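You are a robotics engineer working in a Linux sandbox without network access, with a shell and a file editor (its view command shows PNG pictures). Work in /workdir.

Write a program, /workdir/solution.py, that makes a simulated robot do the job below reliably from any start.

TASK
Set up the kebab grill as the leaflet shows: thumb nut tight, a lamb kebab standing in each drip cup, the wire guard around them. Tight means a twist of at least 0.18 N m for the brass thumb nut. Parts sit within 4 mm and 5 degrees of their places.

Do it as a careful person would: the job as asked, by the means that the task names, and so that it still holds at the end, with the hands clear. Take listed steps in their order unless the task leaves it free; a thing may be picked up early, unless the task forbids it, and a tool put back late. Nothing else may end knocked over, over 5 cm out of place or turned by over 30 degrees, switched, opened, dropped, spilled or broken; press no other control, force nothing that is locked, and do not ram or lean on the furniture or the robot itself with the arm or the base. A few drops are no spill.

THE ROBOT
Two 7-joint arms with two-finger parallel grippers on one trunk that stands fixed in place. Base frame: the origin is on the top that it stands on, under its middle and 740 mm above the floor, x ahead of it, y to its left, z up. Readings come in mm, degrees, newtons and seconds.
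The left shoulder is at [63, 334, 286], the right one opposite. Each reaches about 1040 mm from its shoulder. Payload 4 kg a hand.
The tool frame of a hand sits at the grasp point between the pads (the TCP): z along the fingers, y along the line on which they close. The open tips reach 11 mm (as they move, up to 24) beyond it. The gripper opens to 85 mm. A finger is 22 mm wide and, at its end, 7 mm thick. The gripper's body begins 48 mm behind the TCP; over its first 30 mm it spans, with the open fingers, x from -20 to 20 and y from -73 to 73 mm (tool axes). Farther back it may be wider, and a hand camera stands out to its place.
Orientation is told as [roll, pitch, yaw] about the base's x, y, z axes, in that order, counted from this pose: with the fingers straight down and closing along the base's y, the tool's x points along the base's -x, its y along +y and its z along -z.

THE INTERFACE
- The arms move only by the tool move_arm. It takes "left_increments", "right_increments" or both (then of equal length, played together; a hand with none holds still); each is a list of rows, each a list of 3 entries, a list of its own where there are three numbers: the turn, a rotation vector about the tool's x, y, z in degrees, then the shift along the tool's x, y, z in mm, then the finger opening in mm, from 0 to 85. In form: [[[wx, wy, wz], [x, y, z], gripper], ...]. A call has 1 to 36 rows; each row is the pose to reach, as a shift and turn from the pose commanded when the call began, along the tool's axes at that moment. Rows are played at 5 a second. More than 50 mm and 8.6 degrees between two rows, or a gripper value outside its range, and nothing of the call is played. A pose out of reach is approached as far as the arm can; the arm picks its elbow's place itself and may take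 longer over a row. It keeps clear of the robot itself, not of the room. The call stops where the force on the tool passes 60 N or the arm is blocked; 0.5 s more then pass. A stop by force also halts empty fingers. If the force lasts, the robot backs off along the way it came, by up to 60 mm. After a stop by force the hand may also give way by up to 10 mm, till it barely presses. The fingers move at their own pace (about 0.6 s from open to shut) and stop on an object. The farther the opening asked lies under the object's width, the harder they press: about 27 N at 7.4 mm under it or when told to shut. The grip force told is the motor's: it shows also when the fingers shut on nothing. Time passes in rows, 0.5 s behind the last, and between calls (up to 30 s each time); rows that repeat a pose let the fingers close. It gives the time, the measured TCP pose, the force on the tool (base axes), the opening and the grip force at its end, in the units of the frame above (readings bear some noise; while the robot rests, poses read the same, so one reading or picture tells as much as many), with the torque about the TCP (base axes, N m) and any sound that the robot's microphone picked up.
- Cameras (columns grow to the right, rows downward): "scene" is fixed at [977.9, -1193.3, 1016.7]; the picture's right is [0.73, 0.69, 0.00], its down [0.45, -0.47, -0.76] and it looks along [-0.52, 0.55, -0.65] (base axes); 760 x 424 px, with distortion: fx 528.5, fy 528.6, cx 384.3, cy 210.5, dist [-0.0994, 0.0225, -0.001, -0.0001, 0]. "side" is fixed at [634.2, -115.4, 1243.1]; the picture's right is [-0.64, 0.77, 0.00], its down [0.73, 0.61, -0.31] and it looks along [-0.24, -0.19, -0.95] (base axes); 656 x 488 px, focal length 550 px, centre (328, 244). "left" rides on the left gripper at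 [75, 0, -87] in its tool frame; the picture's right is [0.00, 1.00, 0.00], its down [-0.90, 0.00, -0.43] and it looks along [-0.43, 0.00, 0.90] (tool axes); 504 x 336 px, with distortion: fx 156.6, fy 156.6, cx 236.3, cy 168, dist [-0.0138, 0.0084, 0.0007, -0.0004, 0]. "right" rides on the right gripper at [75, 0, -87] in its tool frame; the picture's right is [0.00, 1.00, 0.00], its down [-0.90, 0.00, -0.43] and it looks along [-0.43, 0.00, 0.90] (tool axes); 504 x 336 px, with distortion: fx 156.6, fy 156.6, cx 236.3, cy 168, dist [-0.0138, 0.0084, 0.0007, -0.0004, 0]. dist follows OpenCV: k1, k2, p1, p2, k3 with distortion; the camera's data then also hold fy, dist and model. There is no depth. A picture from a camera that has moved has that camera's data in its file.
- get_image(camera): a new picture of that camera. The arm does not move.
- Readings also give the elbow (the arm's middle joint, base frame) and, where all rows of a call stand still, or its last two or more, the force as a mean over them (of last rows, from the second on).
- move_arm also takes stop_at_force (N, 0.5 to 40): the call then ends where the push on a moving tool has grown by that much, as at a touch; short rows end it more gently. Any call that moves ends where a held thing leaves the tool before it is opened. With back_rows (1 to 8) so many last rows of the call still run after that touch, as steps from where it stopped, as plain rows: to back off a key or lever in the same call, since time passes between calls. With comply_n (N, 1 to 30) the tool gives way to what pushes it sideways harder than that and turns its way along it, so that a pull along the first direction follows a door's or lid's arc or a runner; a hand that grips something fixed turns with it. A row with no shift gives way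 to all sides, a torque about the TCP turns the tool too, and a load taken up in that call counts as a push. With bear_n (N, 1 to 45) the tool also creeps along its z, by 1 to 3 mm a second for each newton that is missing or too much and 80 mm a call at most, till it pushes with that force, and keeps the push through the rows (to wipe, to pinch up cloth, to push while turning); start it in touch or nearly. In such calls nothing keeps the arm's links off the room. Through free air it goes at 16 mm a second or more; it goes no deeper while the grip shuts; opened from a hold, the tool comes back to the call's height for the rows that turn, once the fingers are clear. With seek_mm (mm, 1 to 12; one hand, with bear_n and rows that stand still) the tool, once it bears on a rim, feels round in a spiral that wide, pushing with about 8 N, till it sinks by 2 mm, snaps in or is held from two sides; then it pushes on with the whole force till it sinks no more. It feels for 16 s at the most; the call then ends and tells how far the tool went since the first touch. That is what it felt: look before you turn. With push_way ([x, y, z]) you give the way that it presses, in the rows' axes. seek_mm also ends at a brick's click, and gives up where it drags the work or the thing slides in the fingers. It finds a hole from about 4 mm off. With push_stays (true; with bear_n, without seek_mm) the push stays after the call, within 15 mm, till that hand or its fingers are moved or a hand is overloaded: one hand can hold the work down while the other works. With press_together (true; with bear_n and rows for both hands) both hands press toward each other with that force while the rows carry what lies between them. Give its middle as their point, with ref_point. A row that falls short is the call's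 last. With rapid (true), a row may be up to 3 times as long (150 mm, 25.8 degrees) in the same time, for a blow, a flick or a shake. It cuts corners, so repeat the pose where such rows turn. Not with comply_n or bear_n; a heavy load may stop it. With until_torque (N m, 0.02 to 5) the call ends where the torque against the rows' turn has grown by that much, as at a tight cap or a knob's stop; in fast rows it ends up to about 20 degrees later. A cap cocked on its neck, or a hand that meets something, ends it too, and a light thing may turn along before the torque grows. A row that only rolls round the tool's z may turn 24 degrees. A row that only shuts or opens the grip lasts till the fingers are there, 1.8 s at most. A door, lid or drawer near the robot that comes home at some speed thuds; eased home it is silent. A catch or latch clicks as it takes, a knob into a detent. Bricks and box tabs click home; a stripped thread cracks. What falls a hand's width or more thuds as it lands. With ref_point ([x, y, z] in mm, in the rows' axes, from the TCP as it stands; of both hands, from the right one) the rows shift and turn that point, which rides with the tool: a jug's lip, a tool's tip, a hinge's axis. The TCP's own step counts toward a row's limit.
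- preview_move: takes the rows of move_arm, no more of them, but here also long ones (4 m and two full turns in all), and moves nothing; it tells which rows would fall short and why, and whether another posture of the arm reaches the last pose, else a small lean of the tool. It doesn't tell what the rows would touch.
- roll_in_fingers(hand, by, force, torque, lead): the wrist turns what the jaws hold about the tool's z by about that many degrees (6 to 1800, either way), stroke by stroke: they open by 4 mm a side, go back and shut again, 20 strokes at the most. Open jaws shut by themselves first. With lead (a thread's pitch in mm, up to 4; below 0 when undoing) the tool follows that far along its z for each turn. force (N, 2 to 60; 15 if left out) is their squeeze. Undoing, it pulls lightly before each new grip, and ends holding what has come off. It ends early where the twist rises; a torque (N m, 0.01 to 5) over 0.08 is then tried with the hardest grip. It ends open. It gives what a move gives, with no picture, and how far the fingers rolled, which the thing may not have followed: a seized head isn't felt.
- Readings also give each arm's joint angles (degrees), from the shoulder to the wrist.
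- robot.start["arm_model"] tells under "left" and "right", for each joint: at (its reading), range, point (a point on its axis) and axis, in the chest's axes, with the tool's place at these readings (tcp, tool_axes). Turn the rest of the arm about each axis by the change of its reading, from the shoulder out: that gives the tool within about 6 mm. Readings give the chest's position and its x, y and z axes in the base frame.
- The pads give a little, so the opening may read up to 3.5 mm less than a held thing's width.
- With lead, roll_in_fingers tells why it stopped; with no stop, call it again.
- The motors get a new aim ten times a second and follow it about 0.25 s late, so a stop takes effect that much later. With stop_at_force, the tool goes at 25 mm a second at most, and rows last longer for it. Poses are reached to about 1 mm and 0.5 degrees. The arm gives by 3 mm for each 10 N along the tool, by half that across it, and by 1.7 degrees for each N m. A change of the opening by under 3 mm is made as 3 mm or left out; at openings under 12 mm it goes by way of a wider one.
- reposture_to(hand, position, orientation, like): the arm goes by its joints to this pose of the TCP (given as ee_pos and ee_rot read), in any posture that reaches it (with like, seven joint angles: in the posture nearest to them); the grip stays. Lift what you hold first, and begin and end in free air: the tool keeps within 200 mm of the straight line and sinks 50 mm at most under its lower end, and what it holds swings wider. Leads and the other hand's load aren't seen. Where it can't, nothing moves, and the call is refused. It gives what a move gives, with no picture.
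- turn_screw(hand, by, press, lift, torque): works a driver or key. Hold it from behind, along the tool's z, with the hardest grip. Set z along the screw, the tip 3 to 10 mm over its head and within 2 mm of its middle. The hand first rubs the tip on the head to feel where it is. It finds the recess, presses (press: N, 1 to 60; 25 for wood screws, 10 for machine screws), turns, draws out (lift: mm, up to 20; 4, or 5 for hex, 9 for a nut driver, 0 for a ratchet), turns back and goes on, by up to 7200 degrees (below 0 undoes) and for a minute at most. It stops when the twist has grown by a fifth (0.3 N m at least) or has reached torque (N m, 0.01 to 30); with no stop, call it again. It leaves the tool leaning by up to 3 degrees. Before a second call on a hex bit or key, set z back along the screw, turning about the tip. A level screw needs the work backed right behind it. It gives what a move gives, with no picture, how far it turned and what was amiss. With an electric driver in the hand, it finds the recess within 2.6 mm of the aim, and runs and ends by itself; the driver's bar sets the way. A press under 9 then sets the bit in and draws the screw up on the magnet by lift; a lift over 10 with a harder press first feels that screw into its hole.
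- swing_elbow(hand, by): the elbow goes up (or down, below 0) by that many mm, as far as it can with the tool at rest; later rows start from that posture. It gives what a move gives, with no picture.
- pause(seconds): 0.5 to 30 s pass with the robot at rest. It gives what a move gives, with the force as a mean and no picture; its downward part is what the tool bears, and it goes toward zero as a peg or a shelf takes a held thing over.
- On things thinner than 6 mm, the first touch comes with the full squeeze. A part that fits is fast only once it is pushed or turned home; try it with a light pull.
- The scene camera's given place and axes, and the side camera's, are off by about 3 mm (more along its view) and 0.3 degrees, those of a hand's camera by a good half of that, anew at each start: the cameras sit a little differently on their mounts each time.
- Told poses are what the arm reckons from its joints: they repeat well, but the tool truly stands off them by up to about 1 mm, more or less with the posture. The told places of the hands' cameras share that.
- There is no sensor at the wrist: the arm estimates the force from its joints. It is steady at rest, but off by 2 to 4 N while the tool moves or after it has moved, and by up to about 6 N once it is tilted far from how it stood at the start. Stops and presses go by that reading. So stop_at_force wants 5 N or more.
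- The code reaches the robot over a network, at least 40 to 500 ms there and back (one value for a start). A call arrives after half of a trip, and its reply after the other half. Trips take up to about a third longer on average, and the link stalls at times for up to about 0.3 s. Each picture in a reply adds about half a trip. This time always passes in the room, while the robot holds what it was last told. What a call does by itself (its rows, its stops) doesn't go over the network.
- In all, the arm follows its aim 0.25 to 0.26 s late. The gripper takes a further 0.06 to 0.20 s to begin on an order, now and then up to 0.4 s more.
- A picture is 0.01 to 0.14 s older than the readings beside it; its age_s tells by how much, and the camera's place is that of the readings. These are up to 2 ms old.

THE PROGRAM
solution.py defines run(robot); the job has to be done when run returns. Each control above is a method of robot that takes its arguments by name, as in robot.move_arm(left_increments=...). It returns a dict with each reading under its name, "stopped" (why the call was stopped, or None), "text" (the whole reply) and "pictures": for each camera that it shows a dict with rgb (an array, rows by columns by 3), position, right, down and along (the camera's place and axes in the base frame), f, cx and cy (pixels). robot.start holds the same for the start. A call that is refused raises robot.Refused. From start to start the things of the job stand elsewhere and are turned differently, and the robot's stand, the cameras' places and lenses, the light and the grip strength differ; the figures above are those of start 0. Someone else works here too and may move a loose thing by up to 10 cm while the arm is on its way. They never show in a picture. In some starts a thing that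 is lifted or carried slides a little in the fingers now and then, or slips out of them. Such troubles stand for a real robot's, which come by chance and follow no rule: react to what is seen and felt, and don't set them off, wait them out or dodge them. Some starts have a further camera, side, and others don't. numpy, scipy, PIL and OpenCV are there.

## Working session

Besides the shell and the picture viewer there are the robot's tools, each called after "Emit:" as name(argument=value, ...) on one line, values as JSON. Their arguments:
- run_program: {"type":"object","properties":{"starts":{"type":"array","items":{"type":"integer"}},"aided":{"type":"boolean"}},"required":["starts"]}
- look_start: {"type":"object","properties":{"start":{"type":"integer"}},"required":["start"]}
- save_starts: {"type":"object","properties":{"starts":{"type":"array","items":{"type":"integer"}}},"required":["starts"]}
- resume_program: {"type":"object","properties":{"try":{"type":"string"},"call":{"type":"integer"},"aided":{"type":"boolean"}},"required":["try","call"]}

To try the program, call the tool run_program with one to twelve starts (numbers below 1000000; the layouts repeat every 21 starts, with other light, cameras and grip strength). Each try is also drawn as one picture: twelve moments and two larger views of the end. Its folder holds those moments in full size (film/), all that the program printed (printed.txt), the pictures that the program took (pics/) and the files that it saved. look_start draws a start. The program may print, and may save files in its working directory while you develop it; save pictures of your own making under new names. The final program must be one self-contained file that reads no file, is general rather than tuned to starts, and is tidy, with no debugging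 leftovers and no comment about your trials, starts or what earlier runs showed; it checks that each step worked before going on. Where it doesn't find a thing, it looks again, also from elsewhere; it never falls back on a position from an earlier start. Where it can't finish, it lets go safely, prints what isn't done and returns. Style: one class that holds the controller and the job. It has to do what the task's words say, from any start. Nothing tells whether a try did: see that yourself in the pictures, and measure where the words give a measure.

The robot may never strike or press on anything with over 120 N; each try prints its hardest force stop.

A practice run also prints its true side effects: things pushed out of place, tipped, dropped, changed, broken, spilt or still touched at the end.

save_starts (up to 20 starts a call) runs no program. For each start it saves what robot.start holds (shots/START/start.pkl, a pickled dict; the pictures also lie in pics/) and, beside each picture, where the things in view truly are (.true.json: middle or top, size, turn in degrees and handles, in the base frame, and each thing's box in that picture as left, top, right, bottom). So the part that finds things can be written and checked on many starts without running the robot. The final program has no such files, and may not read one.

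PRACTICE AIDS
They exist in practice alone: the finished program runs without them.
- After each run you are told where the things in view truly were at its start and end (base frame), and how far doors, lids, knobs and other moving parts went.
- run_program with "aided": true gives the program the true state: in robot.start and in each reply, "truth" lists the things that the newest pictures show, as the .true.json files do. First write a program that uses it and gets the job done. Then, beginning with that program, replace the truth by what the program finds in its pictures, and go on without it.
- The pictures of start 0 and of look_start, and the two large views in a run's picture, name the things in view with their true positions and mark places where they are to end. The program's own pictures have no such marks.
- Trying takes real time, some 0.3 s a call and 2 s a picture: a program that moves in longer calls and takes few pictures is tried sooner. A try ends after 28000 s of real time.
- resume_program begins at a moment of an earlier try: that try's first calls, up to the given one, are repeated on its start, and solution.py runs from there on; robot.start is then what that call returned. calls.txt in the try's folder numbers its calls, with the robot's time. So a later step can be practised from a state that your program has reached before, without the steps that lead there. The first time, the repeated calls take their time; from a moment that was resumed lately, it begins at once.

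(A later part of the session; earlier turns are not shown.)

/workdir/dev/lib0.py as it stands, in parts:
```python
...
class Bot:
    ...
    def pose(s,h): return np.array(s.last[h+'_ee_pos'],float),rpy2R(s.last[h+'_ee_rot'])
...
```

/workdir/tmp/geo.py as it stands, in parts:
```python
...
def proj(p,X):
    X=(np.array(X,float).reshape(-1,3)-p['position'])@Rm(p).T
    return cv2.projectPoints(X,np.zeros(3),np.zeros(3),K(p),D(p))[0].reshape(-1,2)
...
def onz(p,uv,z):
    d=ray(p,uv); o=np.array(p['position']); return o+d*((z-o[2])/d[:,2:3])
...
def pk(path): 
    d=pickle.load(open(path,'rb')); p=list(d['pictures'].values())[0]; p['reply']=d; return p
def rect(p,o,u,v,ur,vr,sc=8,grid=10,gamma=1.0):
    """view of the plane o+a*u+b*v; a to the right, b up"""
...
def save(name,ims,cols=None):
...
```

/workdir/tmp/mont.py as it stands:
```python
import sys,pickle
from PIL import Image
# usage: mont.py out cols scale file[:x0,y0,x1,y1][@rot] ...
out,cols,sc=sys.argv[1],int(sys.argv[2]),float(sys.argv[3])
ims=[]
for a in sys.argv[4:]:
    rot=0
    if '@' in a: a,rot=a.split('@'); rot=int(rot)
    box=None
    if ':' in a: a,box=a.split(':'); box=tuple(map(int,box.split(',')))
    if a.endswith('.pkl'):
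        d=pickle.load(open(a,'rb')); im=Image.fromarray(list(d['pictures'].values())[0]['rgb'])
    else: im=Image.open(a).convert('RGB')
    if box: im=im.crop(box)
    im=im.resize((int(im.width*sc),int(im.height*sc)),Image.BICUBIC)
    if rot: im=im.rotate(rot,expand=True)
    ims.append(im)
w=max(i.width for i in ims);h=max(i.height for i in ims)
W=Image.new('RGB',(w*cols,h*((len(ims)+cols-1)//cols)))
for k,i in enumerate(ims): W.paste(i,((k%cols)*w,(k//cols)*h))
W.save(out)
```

Emit:
run_program(starts=[7], aided=true)

```text
start 7: the program ran to its end; ended at 49 s after 32 calls; force stops 0; side effects: none; picture: runs/007_start7/film.png
truly, at the start (base frame, mm): orange grill base middle [295.0, -300.0, 102.0], turned 90.0 degrees; ceramic ring middle [265.0, -479.0, 19.0], turned 90.0 degrees; glass tube middle [244.0, -835.0, 22.0], turned -179.0 degrees; tube cap middle [267.0, -574.0, 17.0], turned -148.0 degrees; drip cup middle [434.0, -798.0, 17.0], turned -71.0 degrees; lamb kebab middle [433.0, -129.0, 100.0], turned 90.0 degrees; drip cup middle [425.0, -627.0, 27.0], turned 90.0 degrees; lamb kebab middle [373.0, -132.0, 100.0], turned 140.0 degrees; drip cup middle [450.0, -559.0, 27.0], turned 160.0 degrees; lamb kebab middle [313.0, -129.0, 100.0], turned -170.0 degrees; drip cup middle [484.0, -483.0, 21.0], turned -16.0 degrees; lamb kebab middle [257.0, -133.0, 100.0], turned -120.0 degrees; drip cup middle [415.0, -697.0, 27.0], turned -46.0 degrees; lamb kebab middle [407.0, -81.0, 100.0], turned -70.0 degrees; drip cup middle [194.0, -604.0, 17.0], turned 88.0 degrees; lamb kebab middle [347.0, -77.0, 100.0], turned -20.0 degrees
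truly, at the end (base frame, mm): orange grill base middle [295.0, -300.0, 102.0], turned 90.0 degrees; ceramic ring middle [265.0, -479.0, 19.0], turned 90.0 degrees; glass tube middle [244.0, -835.0, 22.0], turned -179.0 degrees; tube cap middle [267.0, -574.0, 17.0], turned -148.0 degrees; drip cup middle [434.0, -798.0, 17.0], turned -71.0 degrees; lamb kebab middle [433.0, -129.0, 100.0], turned 90.0 degrees; drip cup middle [425.0, -627.0, 27.0], turned 90.0 degrees; lamb kebab middle [373.0, -132.0, 100.0], turned 140.0 degrees; drip cup middle [450.0, -559.0, 27.0], turned 160.0 degrees; lamb kebab middle [313.0, -129.0, 100.0], turned -170.0 degrees; drip cup middle [484.0, -483.0, 21.0], turned -16.0 degrees; lamb kebab middle [257.0, -133.0, 100.0], turned -120.0 degrees; drip cup middle [415.0, -697.0, 27.0], turned -46.0 degrees; lamb kebab middle [407.0, -81.0, 100.0], turned -70.0 degrees; drip cup middle [194.0, -604.0, 17.0], turned 88.0 degrees; lamb kebab middle [347.0, -77.0, 100.0], turned -20.0 degrees
0.0], 'left_joint angles': [24.4, 13.9, -13.0, 73.8, 3.2, 92.5, 143.1], 'right_ee_pos': [200.0, -601.6, 259.7], 'right_ee_rot': [0.3, 0.0, 174.1], 'right_joint angles': [-56.1, 2.7, 7.1, 113.1, -0.2, 64.0, 57.4], 'chest position': [-0.2, -0.1, 285.9]}
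move left 20 real 4.43
move left 4 real 1.92
{'stopped': None, 'left_ee_pos': [400.3, 149.8, 399.9], 'left_ee_rot': [-0.2, -0.1, -179.9], 'left_joint angles': [33.6, 9.7, 7.2, 78.7, -1.0, 91.8, -26.6], 'right_ee_pos': [200.0, -601.9, 259.4], 'right_ee_rot': [0.1, 0.1, 174.1], 'right_joint angles': [-56.2, 2.8, 7.1, 113.1, -0.4, 64.0, 57.7], 'chest position': [-0.2, -0.1, 285.9]}
snap g_a 0.88
move left 6 real 1.61
{'stopped': None, 'left_ee_pos': [244.6, 200.8, 242.8], 'left_ee_rot': [-0.2, 0.0, -180.0], 'left_joint angles': [36.3, -6.8, 1.2, 125.6, 0.4, 61.4, -35.3], 'right_ee_pos': [200.0, -601.9, 259.2], 'right_ee_rot': [0.1, 0.1, 174.1], 'right_joint angles': [-56.2, 2.9, 7.1, 113.1, -0.4, 64.0, 57.7], 'chest position': [-0.2, -0.1, 285.9]}
snap g_top 0.97
move left 3 real 1.06
{'stopped': None, 'left_ee_pos': [350.5, 179.1, 193.5], 'left_ee_rot': [0.3, -20.2, 179.7], 'left_joint angles': [29.8, 24.0, 12.8, 102.7, -11.7, 73.6, -11.7], 'right_ee_pos': [200.0, -601.9, 259.4], 'right_ee_rot': [0.2, 0.1, 174.2], 'right_joint angles': [-56.2, 2.8, 7.1, 113.1, -0.4, 64.0, 57.6], 'chest position': [-0.2, -0.1, 285.9]}
snap g_obl 0.95
move left 16 real 4.12
{'stopped': None, 'left_ee_pos': [379.3, 189.7, 300.2], 'left_ee_rot': [0.4, -0.1, -90.0], 'left_joint angles': [42.7, 6.2, 21.6, 101.6, -2.3, 72.3, -110.6], 'right_ee_pos': [200.0, -601.9, 259.3], 'right_ee_rot': [0.1, 0.1, 174.1], 'right_joint angles': [-56.2, 2.8, 7.1, 113.1, -0.4, 64.0, 57.7], 'chest position': [-0.2, -0.1, 285.9]}
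move left 5 real 2.27
{'stopped': None, 'left_ee_pos': [289.5, 250.2, 174.8], 'left_ee_rot': [0.2, -19.7, -90.0], 'left_joint angles': [24.4, 3.2, 32.8, 137.0, -29.7, 47.2, -60.0], 'right_ee_pos': [200.0, -601.9, 259.3], 'right_ee_rot': [0.1, 0.1, 174.1], 'right_joint angles': [-56.2, 2.8, 7.1, 113.1, -0.4, 64.0, 57.7], 'chest position': [-0.2, -0.1, 285.9]}
snap g_obl2 1.16
move left 6 real 1.84
{'stopped': None, 'left_ee_pos': [381.1, 190.4, 379.8], 'left_ee_rot': [-0.4, -0.2, -90.0], 'left_joint angles': [38.4, 4.9, 17.1, 88.1, -1.7, 87.5, -111.2], 'right_ee_pos': [200.0, -601.9, 259.4], 'right_ee_rot': [0.2, 0.1, 174.2], 'right_joint angles': [-56.2, 2.8, 7.1, 113.1, -0.4, 64.0, 57.6], 'chest position': [-0.2, -0.1, 285.9]}
```

```bash
cd /workdir; R=runs/007_start7; python3 tmp/mont.py tmp/b.png 3 1.25 $R/b_{top,obl,far,side0,side}.pkl $R/l_{a,b}.pkl@180 $R/g_{a,top,obl,obl2}.pkl
```

```text
(no output)
```

View /workdir/tmp/b.png

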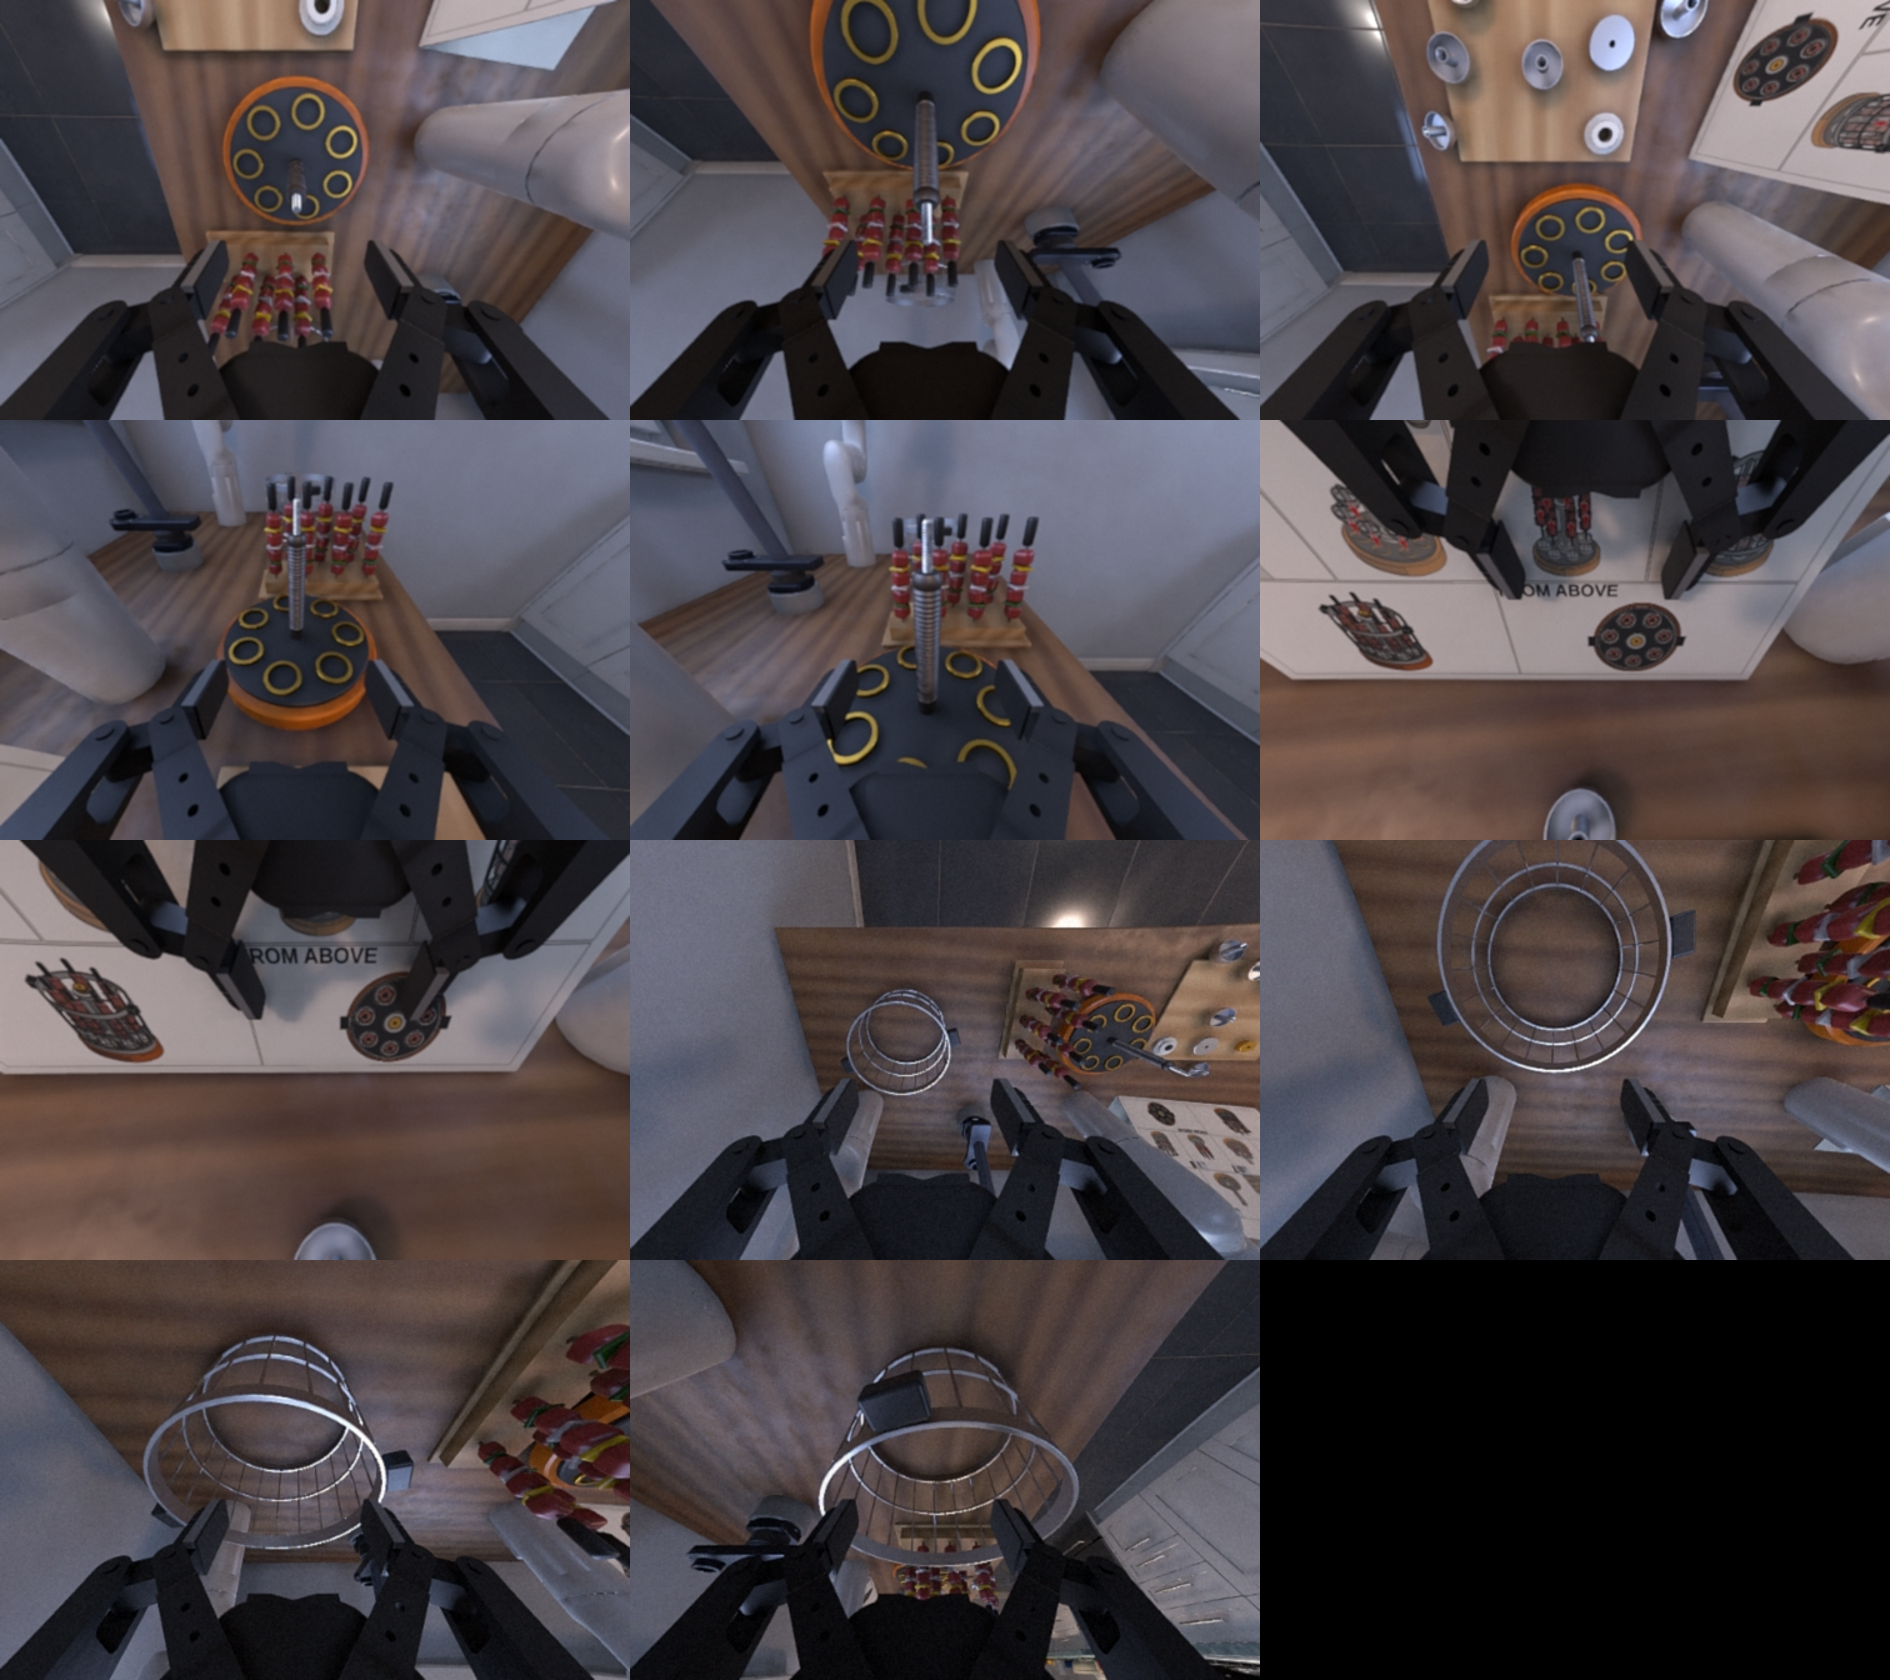

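```bash
cd /workdir; python3 -c "
import sys; sys.path.insert(0,'tmp')
from geo import *
R='runs/007_start7/'
ims=[]
p=pk(R+'b_side.pkl'); print(p['position'])
ims.append(rect(p,[295,-300,0],[1,0,0],[0,0,1],(-20,20),(130,215),10,5,.7))
ims.append(rect(p,[295,-300,0],[1,0,0],[0,0,1],(-20,20),(20,105),10,5,.7))
p=pk(R+'b_side0.pkl'); print(p['position'])
ims.append(rect(p,[295,-300,0],[1,0,0],[0,0,1],(-120,120),(-130,100),3.7,10,.7))
save('tmp/a.png',np.hstack([i[:850] for i in ims]))
ims=[]
for n in ['b_top','b_obl']:
  p=pk(R+n+'.pkl'); print(p['position'])
  ims.append(rect(p,[295,-300,40],[1,0,0],[0,1,0],(-115,115),(-115,115),4,10,.7))
save('tmp/b.png',ims)
"
```

```text
[ 294.9 -410.6  215.1]
[ 294.9 -479.8  240.9]
[ 294.5 -359.6  331.2]
[ 295.4 -399.9  250.3]
```

View /workdir/tmp/a.png

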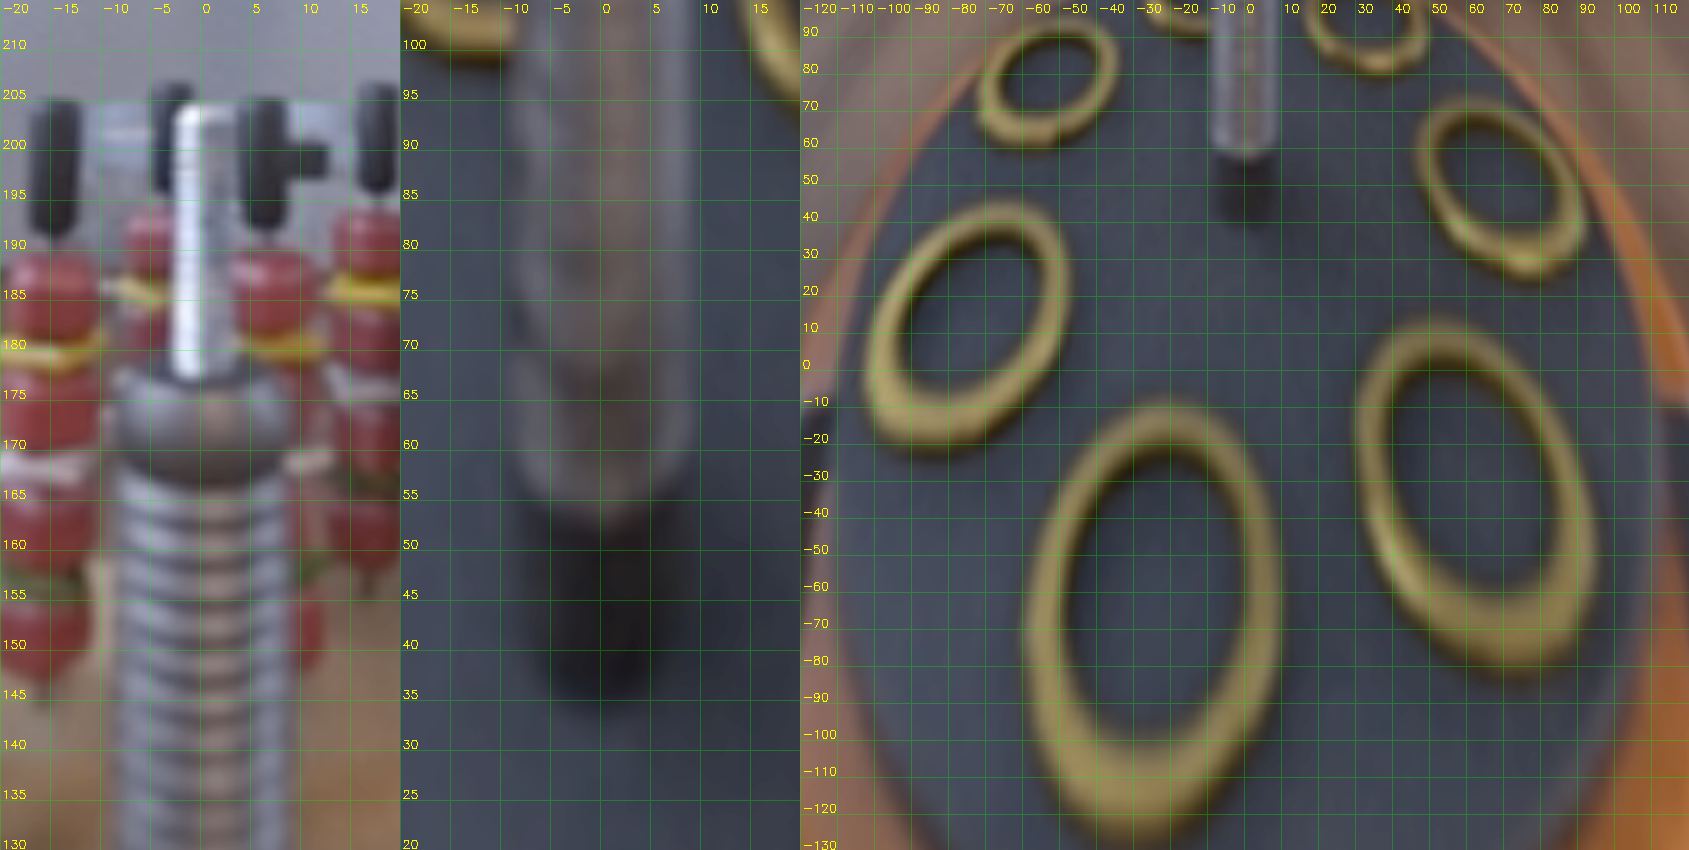

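View /workdir/tmp/b.png

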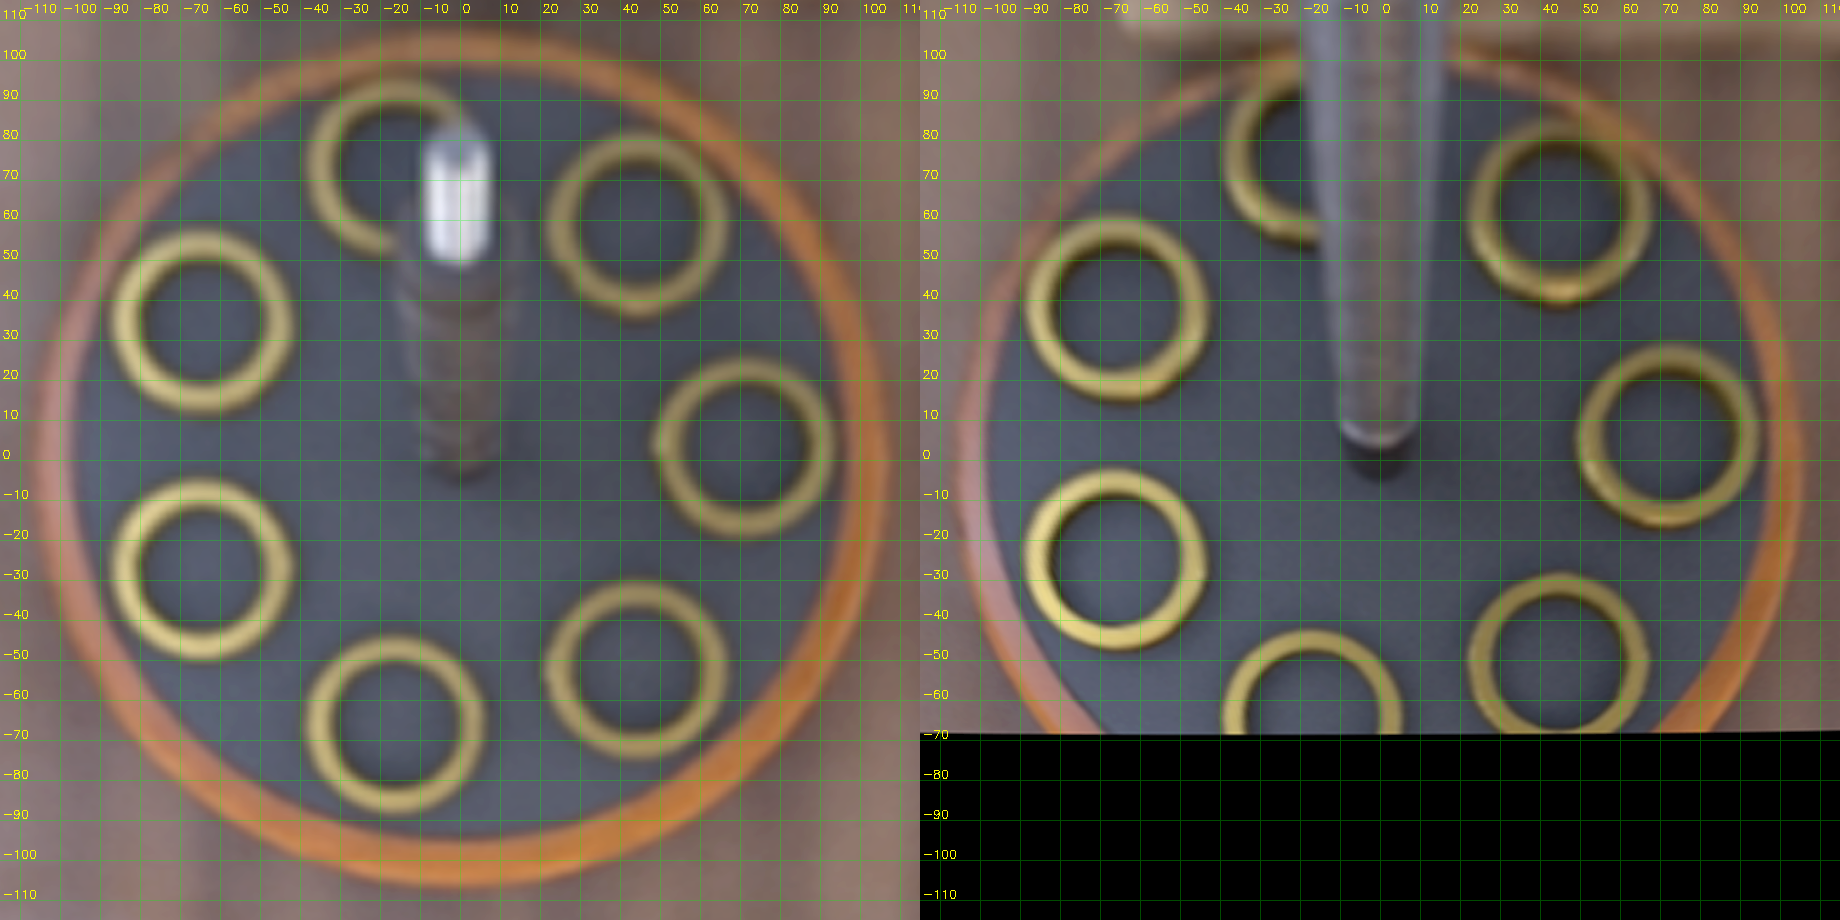

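```bash
cd /workdir; cat > tmp/t2.py <<'E'
import sys; sys.path.insert(0,'tmp')
from geo import *
from scipy.optimize import minimize
from scipy.ndimage import map_coordinates
R='runs/007_start7/'
V=[pk(R+n+'.pkl') for n in ['b_top','b_obl','b_far','b_side0']]
for v in V:
    f=v['rgb'].astype(np.float32); v['Y']=cv2.GaussianBlur((f[...,0]+f[...,1])/2-f[...,2],(0,0),.6)
    v['O']=cv2.GaussianBlur(f[...,0]-f[...,2],(0,0),.6)
a=np.linspace(0,2*np.pi,48,endpoint=False); C=np.c_[np.cos(a),np.sin(a),0*a]
def samp(v,k,X):
    uv=proj(v,X); return map_coordinates(v[k],[uv[:,1],uv[:,0]],order=1)
def cost(p):
    x,y,z,Rs,yaw,r=p; s=0
    for v in V:
        X=np.vstack([np.array([x+Rs*np.cos(yaw/100+k*2*np.pi/7),y+Rs*np.sin(yaw/100+k*2*np.pi/7),z])+r*C for k in range(7)])
        s+=samp(v,'Y',X).mean()
    return -s
r=minimize(cost,[295,-300,50,68,0.1,19],method='Powell'); print(r.x,r.fun)
ims=[]
x,y=r.x[:2]
for v in V[:2]+V[3:]:
    ims.append(rect(v,[x,y,r.x[2]],[1,0,0],[0,1,0],(35,115),(-40,40),7,5,.7))
save('tmp/a.png',ims)
# plate edge, shoulder
for v in V:
  for name,fn in [('plate',lambda r,z:(samp(v,'O',[x,y,z]+(r+1)*C)-samp(v,'O',[x,y,z]+(r-1)*C)).mean())]:
    print(name,max((fn(r,z),r,z) for r in np.arange(90,102,.5) for z in np.arange(36,52,1.)))
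G=[pk(R+n+'.pkl') for n in ['g_a','g_top','g_obl','g_obl2']]
for v in G:
    f=v['rgb'].astype(np.float32); v['B']=cv2.GaussianBlur(f[...,2],(0,0),.7)
a=np.linspace(0,2*np.pi,180,endpoint=False); C=np.c_[np.cos(a),np.sin(a),0*a]
c=onz(G[1],[((1555-1260)/1.25,(935-840)/1.25)],150); print(c)
def cost(p): return -sum(samp(v,'B',p[:3]+p[3]*C).mean() for v in G)
best=min((cost(np.array([c[0,0]+dx,c[0,1]+dy,z,100])),dx,dy,z) for dx in range(-12,13,3) for dy in range(-6,7,3) for z in range(135,170,3))
r=minimize(cost,[c[0,0]+best[1],c[0,1]+best[2],best[3],100],method='Powell'); print(r.x,r.fun)
gx,gy=r.x[:2]
for z in range(0,160,2): print(z,*['%.0f'%-cost(np.array([gx,gy,z,rr])) for rr in (97,99,101,103)],end=' | ')
ims=[rect(G[1],[gx,gy,r.x[2]],[1,0,0],[0,1,0],(-135,135),(-135,135),3.5,10,.6)]
ims.append(rect(G[3],[gx,gy+100,0],[1,0,0],[0,0,1],(-100,100),(-10,170),5,10,.6))
save('tmp/b.png',ims)
E
python3 tmp/t2.py
```

```text
[ 294.69406605 -299.44722591   51.84105721   68.47939538   -0.30156318
   18.30034217] -164.96008
plate (np.float32(29.148737), np.float64(95.0), np.float64(47.0))
plate (np.float32(18.502398), np.float64(96.0), np.float64(44.0))
plate (np.float32(16.699842), np.float64(96.5), np.float64(43.0))
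plate (np.float32(16.603811), np.float64(96.5), np.float64(43.0))
[[335.53512543 200.47874571 150.        ]]
[327.52337635 205.73211276 156.26246763  99.93458698] -279.94434
0 235 239 246 247 | 2 235 240 246 246 | 4 236 242 246 244 | 6 237 244 245 243 | 8 239 245 244 242 | 10 241 245 242 241 | 12 243 244 241 240 | 14 243 242 240 240 | 16 243 241 239 240 | 18 242 240 239 242 | 20 241 239 240 245 | 22 239 240 242 249 | 24 239 241 246 256 | 26 240 244 252 265 | 28 243 249 261 275 | 30 247 258 271 281 | 32 255 267 277 282 | 34 265 274 278 279 | 36 272 275 275 277 | 38 274 272 272 278 | 40 271 268 273 281 | 42 266 268 275 283 | 44 264 270 278 285 | 46 265 273 280 286 | 48 268 276 282 287 | 50 271 278 284 288 | 52 273 280 285 287 | 54 275 281 286 286 | 56 277 283 287 285 | 58 279 285 286 284 | 60 281 286 286 282 | 62 283 286 285 280 | 64 285 286 284 277 | 66 288 287 283 275 | 68 289 287 281 273 | 70 290 286 277 271 | 72 291 284 274 270 | 74 291 282 273 270 | 76 290 279 271 270 | 78 288 277 271 270 | 80 285 275 270 269 | 82 282 274 269 269 | 84 279 272 269 271 | 86 277 272 272 276 | 88 275 274 277 278 | 90 279 279 277 274 | 92 283 276 271 271 | 94 280 270 269 273 | 96 273 267 271 276 | 98 271 270 275 279 | 100 274 273 276 281 | 102 278 276 279 280 | 104 281 278 280 281 | 106 285 281 281 280 | 108 289 284 282 280 | 110 292 287 281 279 | 112 293 290 282 276 | 114 293 291 282 274 | 116 295 294 282 270 | 118 296 297 281 266 | 120 297 296 278 263 | 122 297 294 275 262 | 124 296 290 274 260 | 126 294 284 272 259 | 128 291 278 271 259 | 130 284 274 269 258 | 132 279 271 268 259 | 134 275 269 266 260 | 136 271 267 264 259 | 138 270 264 261 257 | 140 269 260 258 257 | 142 268 258 258 258 | 144 269 259 260 260 | 146 272 263 263 262 | 148 272 267 263 262 | 150 271 269 263 260 | 152 270 269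 261 260 | 154 268 269 267 271 | 156 273 277 276 268 | 158 278 273 266 255 | 
```

View /workdir/tmp/a.png

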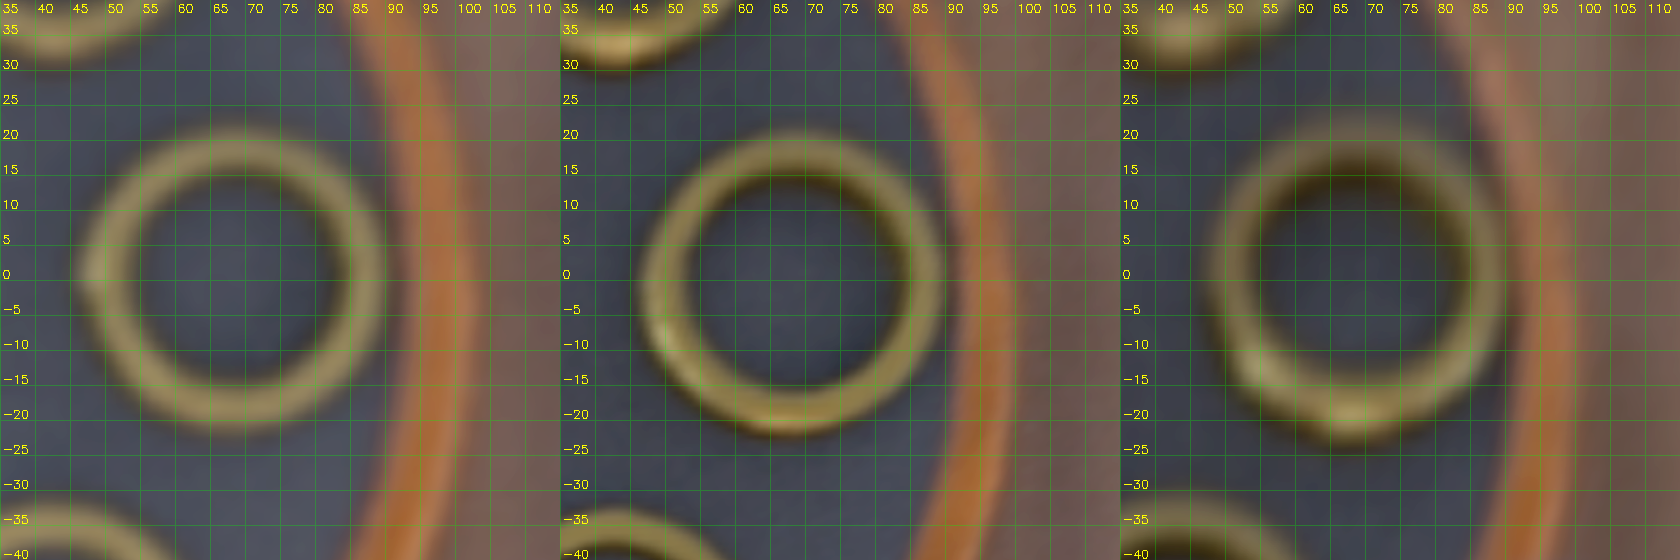

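View /workdir/tmp/b.png

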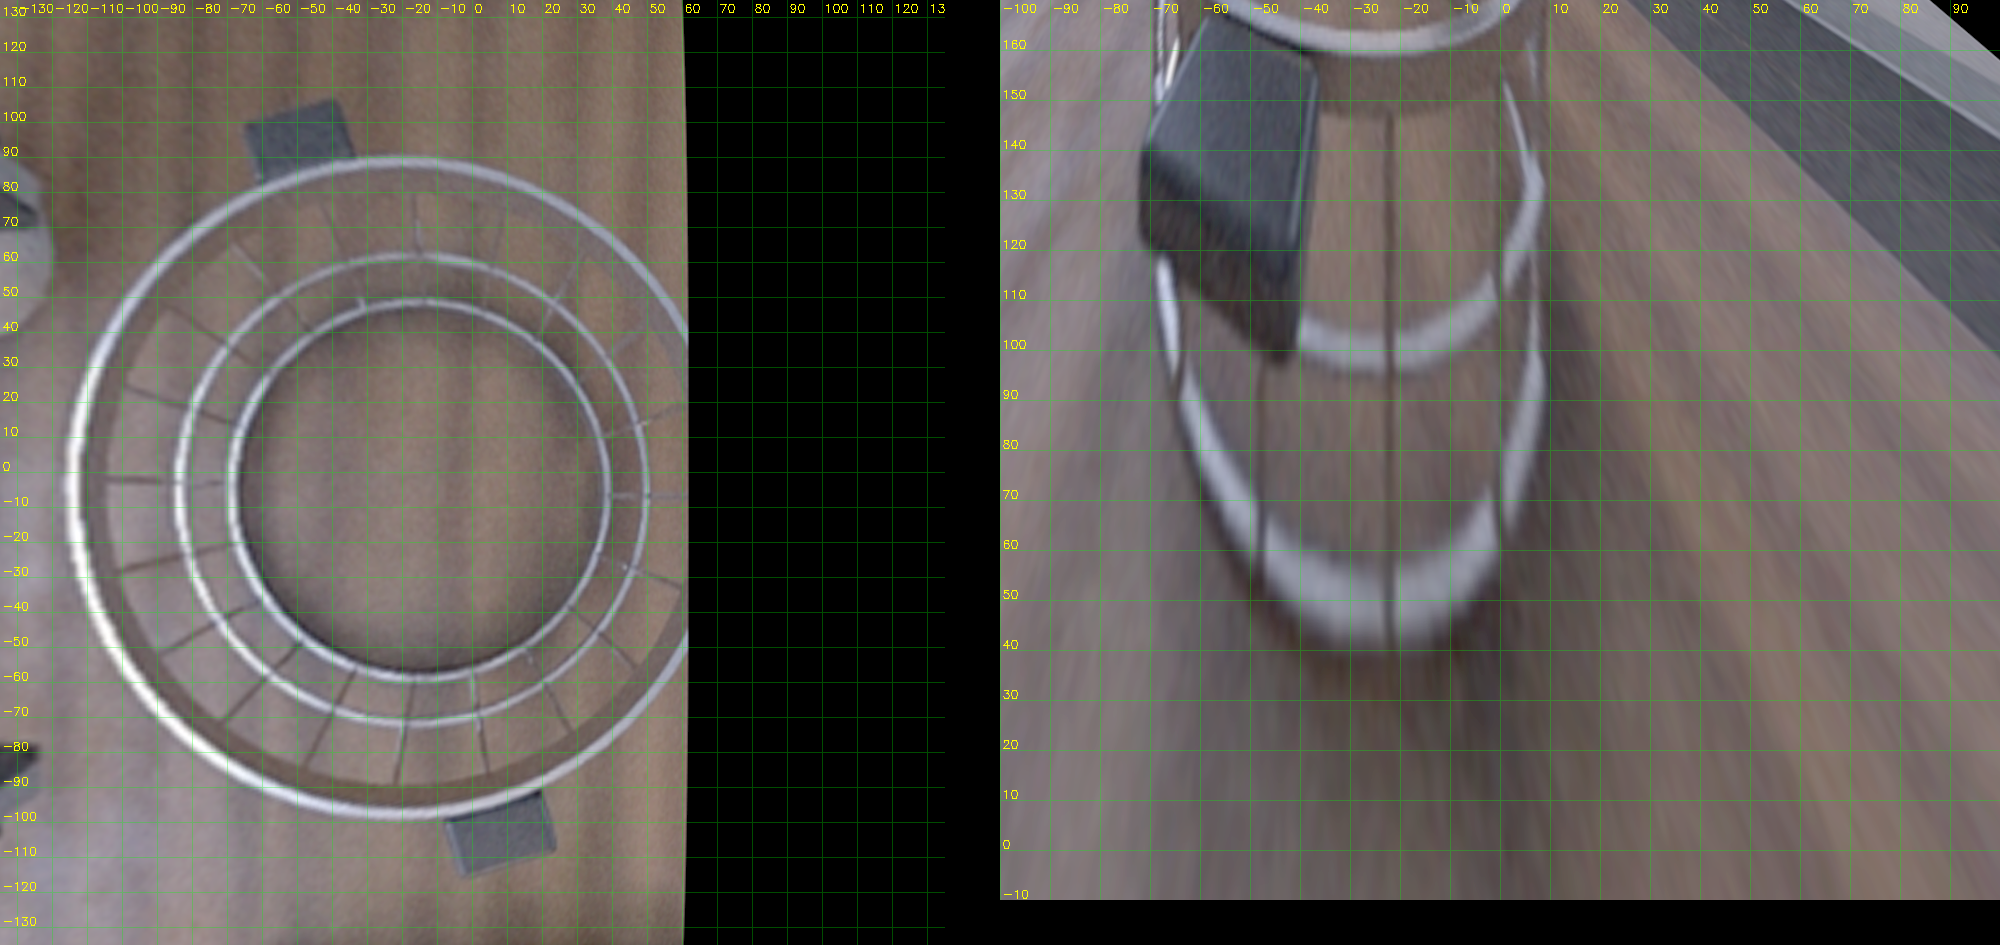

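```bash
cd /workdir; cat > tmp/t3.py <<'E'
import sys; sys.path.insert(0,'tmp')
from geo import *
from scipy.optimize import minimize
from scipy.ndimage import map_coordinates
R='runs/007_start7/'
G=[pk(R+n+'.pkl') for n in ['g_a','g_top','g_obl','g_obl2']]
def samp(v,k,X):
    uv=proj(v,X); return map_coordinates(v[k],[uv[:,1],uv[:,0]],order=1)
for v in G:
    f=np.log(v['rgb'].astype(np.float32)[...,2]+10); v['B']=np.minimum(cv2.GaussianBlur(f,(0,0),1)-cv2.GaussianBlur(f,(0,0),4),.3)
a=np.linspace(0,2*np.pi,180,endpoint=False); C=np.c_[np.cos(a),np.sin(a),0*a]
def cost(p): return -sum(samp(v,'B',p[:3]+p[3]*C).mean() for v in G)
best=min((cost(np.array([306+dx,201+dy,z,100])),dx,dy,z) for dx in range(-6,7,3) for dy in range(-6,7,3) for z in range(135,170,3))
r=minimize(cost,[306+best[1],201+best[2],best[3],100],method='Powell'); print(r.x,r.fun)
gx,gy=r.x[:2]
for z0 in (10,70):
    best=min((cost(np.array([gx,gy,z,100])),z) for z in range(z0-10,z0+20,2))
    q=minimize(cost,[gx,gy,best[1],100],method='Powell'); print(q.x,q.fun)
ims=[rect(G[1],[gx,gy,r.x[2]],[1,0,0],[0,1,0],(-135,135),(-135,135),3.5,10,.6)]
an=np.radians(107); n=np.array([np.cos(an),np.sin(an),0]); t=np.array([np.sin(an),-np.cos(an),0])
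ims.append(rect(G[3],np.array([gx,gy,0])+n*122,t,[0,0,1],(-50,50),(110,180),9,5,.6))
save('tmp/b.png',ims)
E
python3 tmp/t3.py
```

```text
[305.77486645 201.137105   148.3301678   97.36370141] -0.97819346
[305.72389441 201.2662369   16.15609294  97.17997624] -0.9852692
[306.05416447 201.26011917  76.51795582  97.36583889] -0.83896005
```

View /workdir/tmp/b.png

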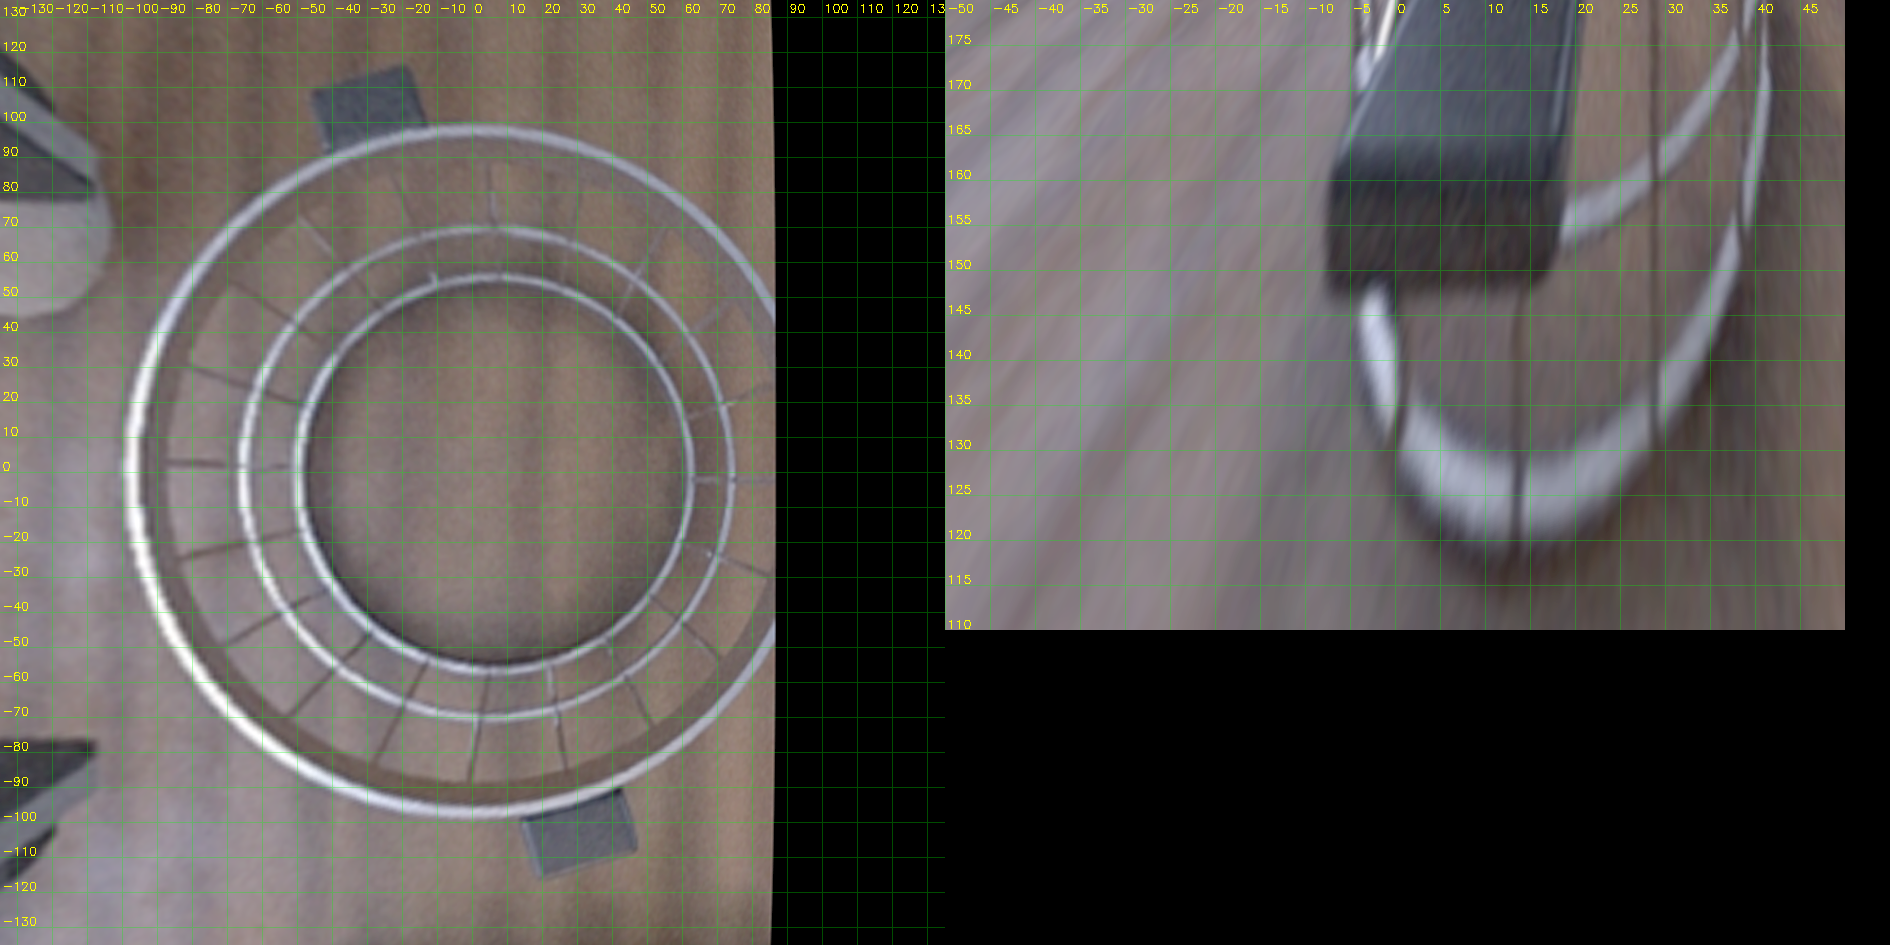

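```bash
cd /workdir; cat > solution.py <<'E'
import sys, os, time
def run(robot):
    sys.path.insert(0,'/workdir/dev')
    from lib0 import Bot, rpy2R, Rot, np
    b=Bot(robot); t0=time.time(); print('T0',t0)
    b.show=lambda: None
    h='right'
    def rel(d,n=1,**kw):
        p,R=b.pose(h)
        rows=[[[0,0,0],(R.T@np.array(d,float)*(i+1)/n).tolist(),b.grip[h]] for i in range(n)]
        b.last=robot.move_arm(right_increments=rows,**kw)
        q,_=b.pose(h)
        print('rel',d,'moved',np.round(q-p,2),'at',q,b.last['right_ee_rot'],'F',b.last['right_force'],b.last['stopped'],'t',b.last['time'])
    g=[t for t in robot.start['truth'] if 'base' in t['name']][0]['centre']
    b.go(h,[([420,-450,330],[0,0,90])],grip=0)
    for d in [(0,0,0),(.5,0,0),(.5,0,0),(.5,0,0),(-.5,0,0),(-.5,0,0),(0,.3,0),(0,.3,0),(0,-1,0),(0,0,-5),(0,0,-5),(0,0,5),(2,0,0),(0,0,-10),(0,0,0)]:
        rel(d)
    b.go(h,[([g[0]+150,g[1]-90,300],None),([g[0]+150,g[1]-90,40],None)])
    rel((0,0,-25),25,stop_at_force=5)
    print(b.last['text'])
    rel((0,0,0),2)
    rel((0,0,10),2)
    rel((0,0,-20),8,stop_at_force=5)
    rel((0,0,0),2)
    rel((0,0,10),2)
    rel((0,0,-20),4,stop_at_force=8)
    rel((0,0,0),2)
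    rel((0,0,100),3)
    print(b.last['right_joint angles'],b.last['right_elbow'])
    b.last=robot.swing_elbow(hand=h,by=100); print(b.last['text'])
    print('T1',time.time())
E
```

```text
(no output)
```

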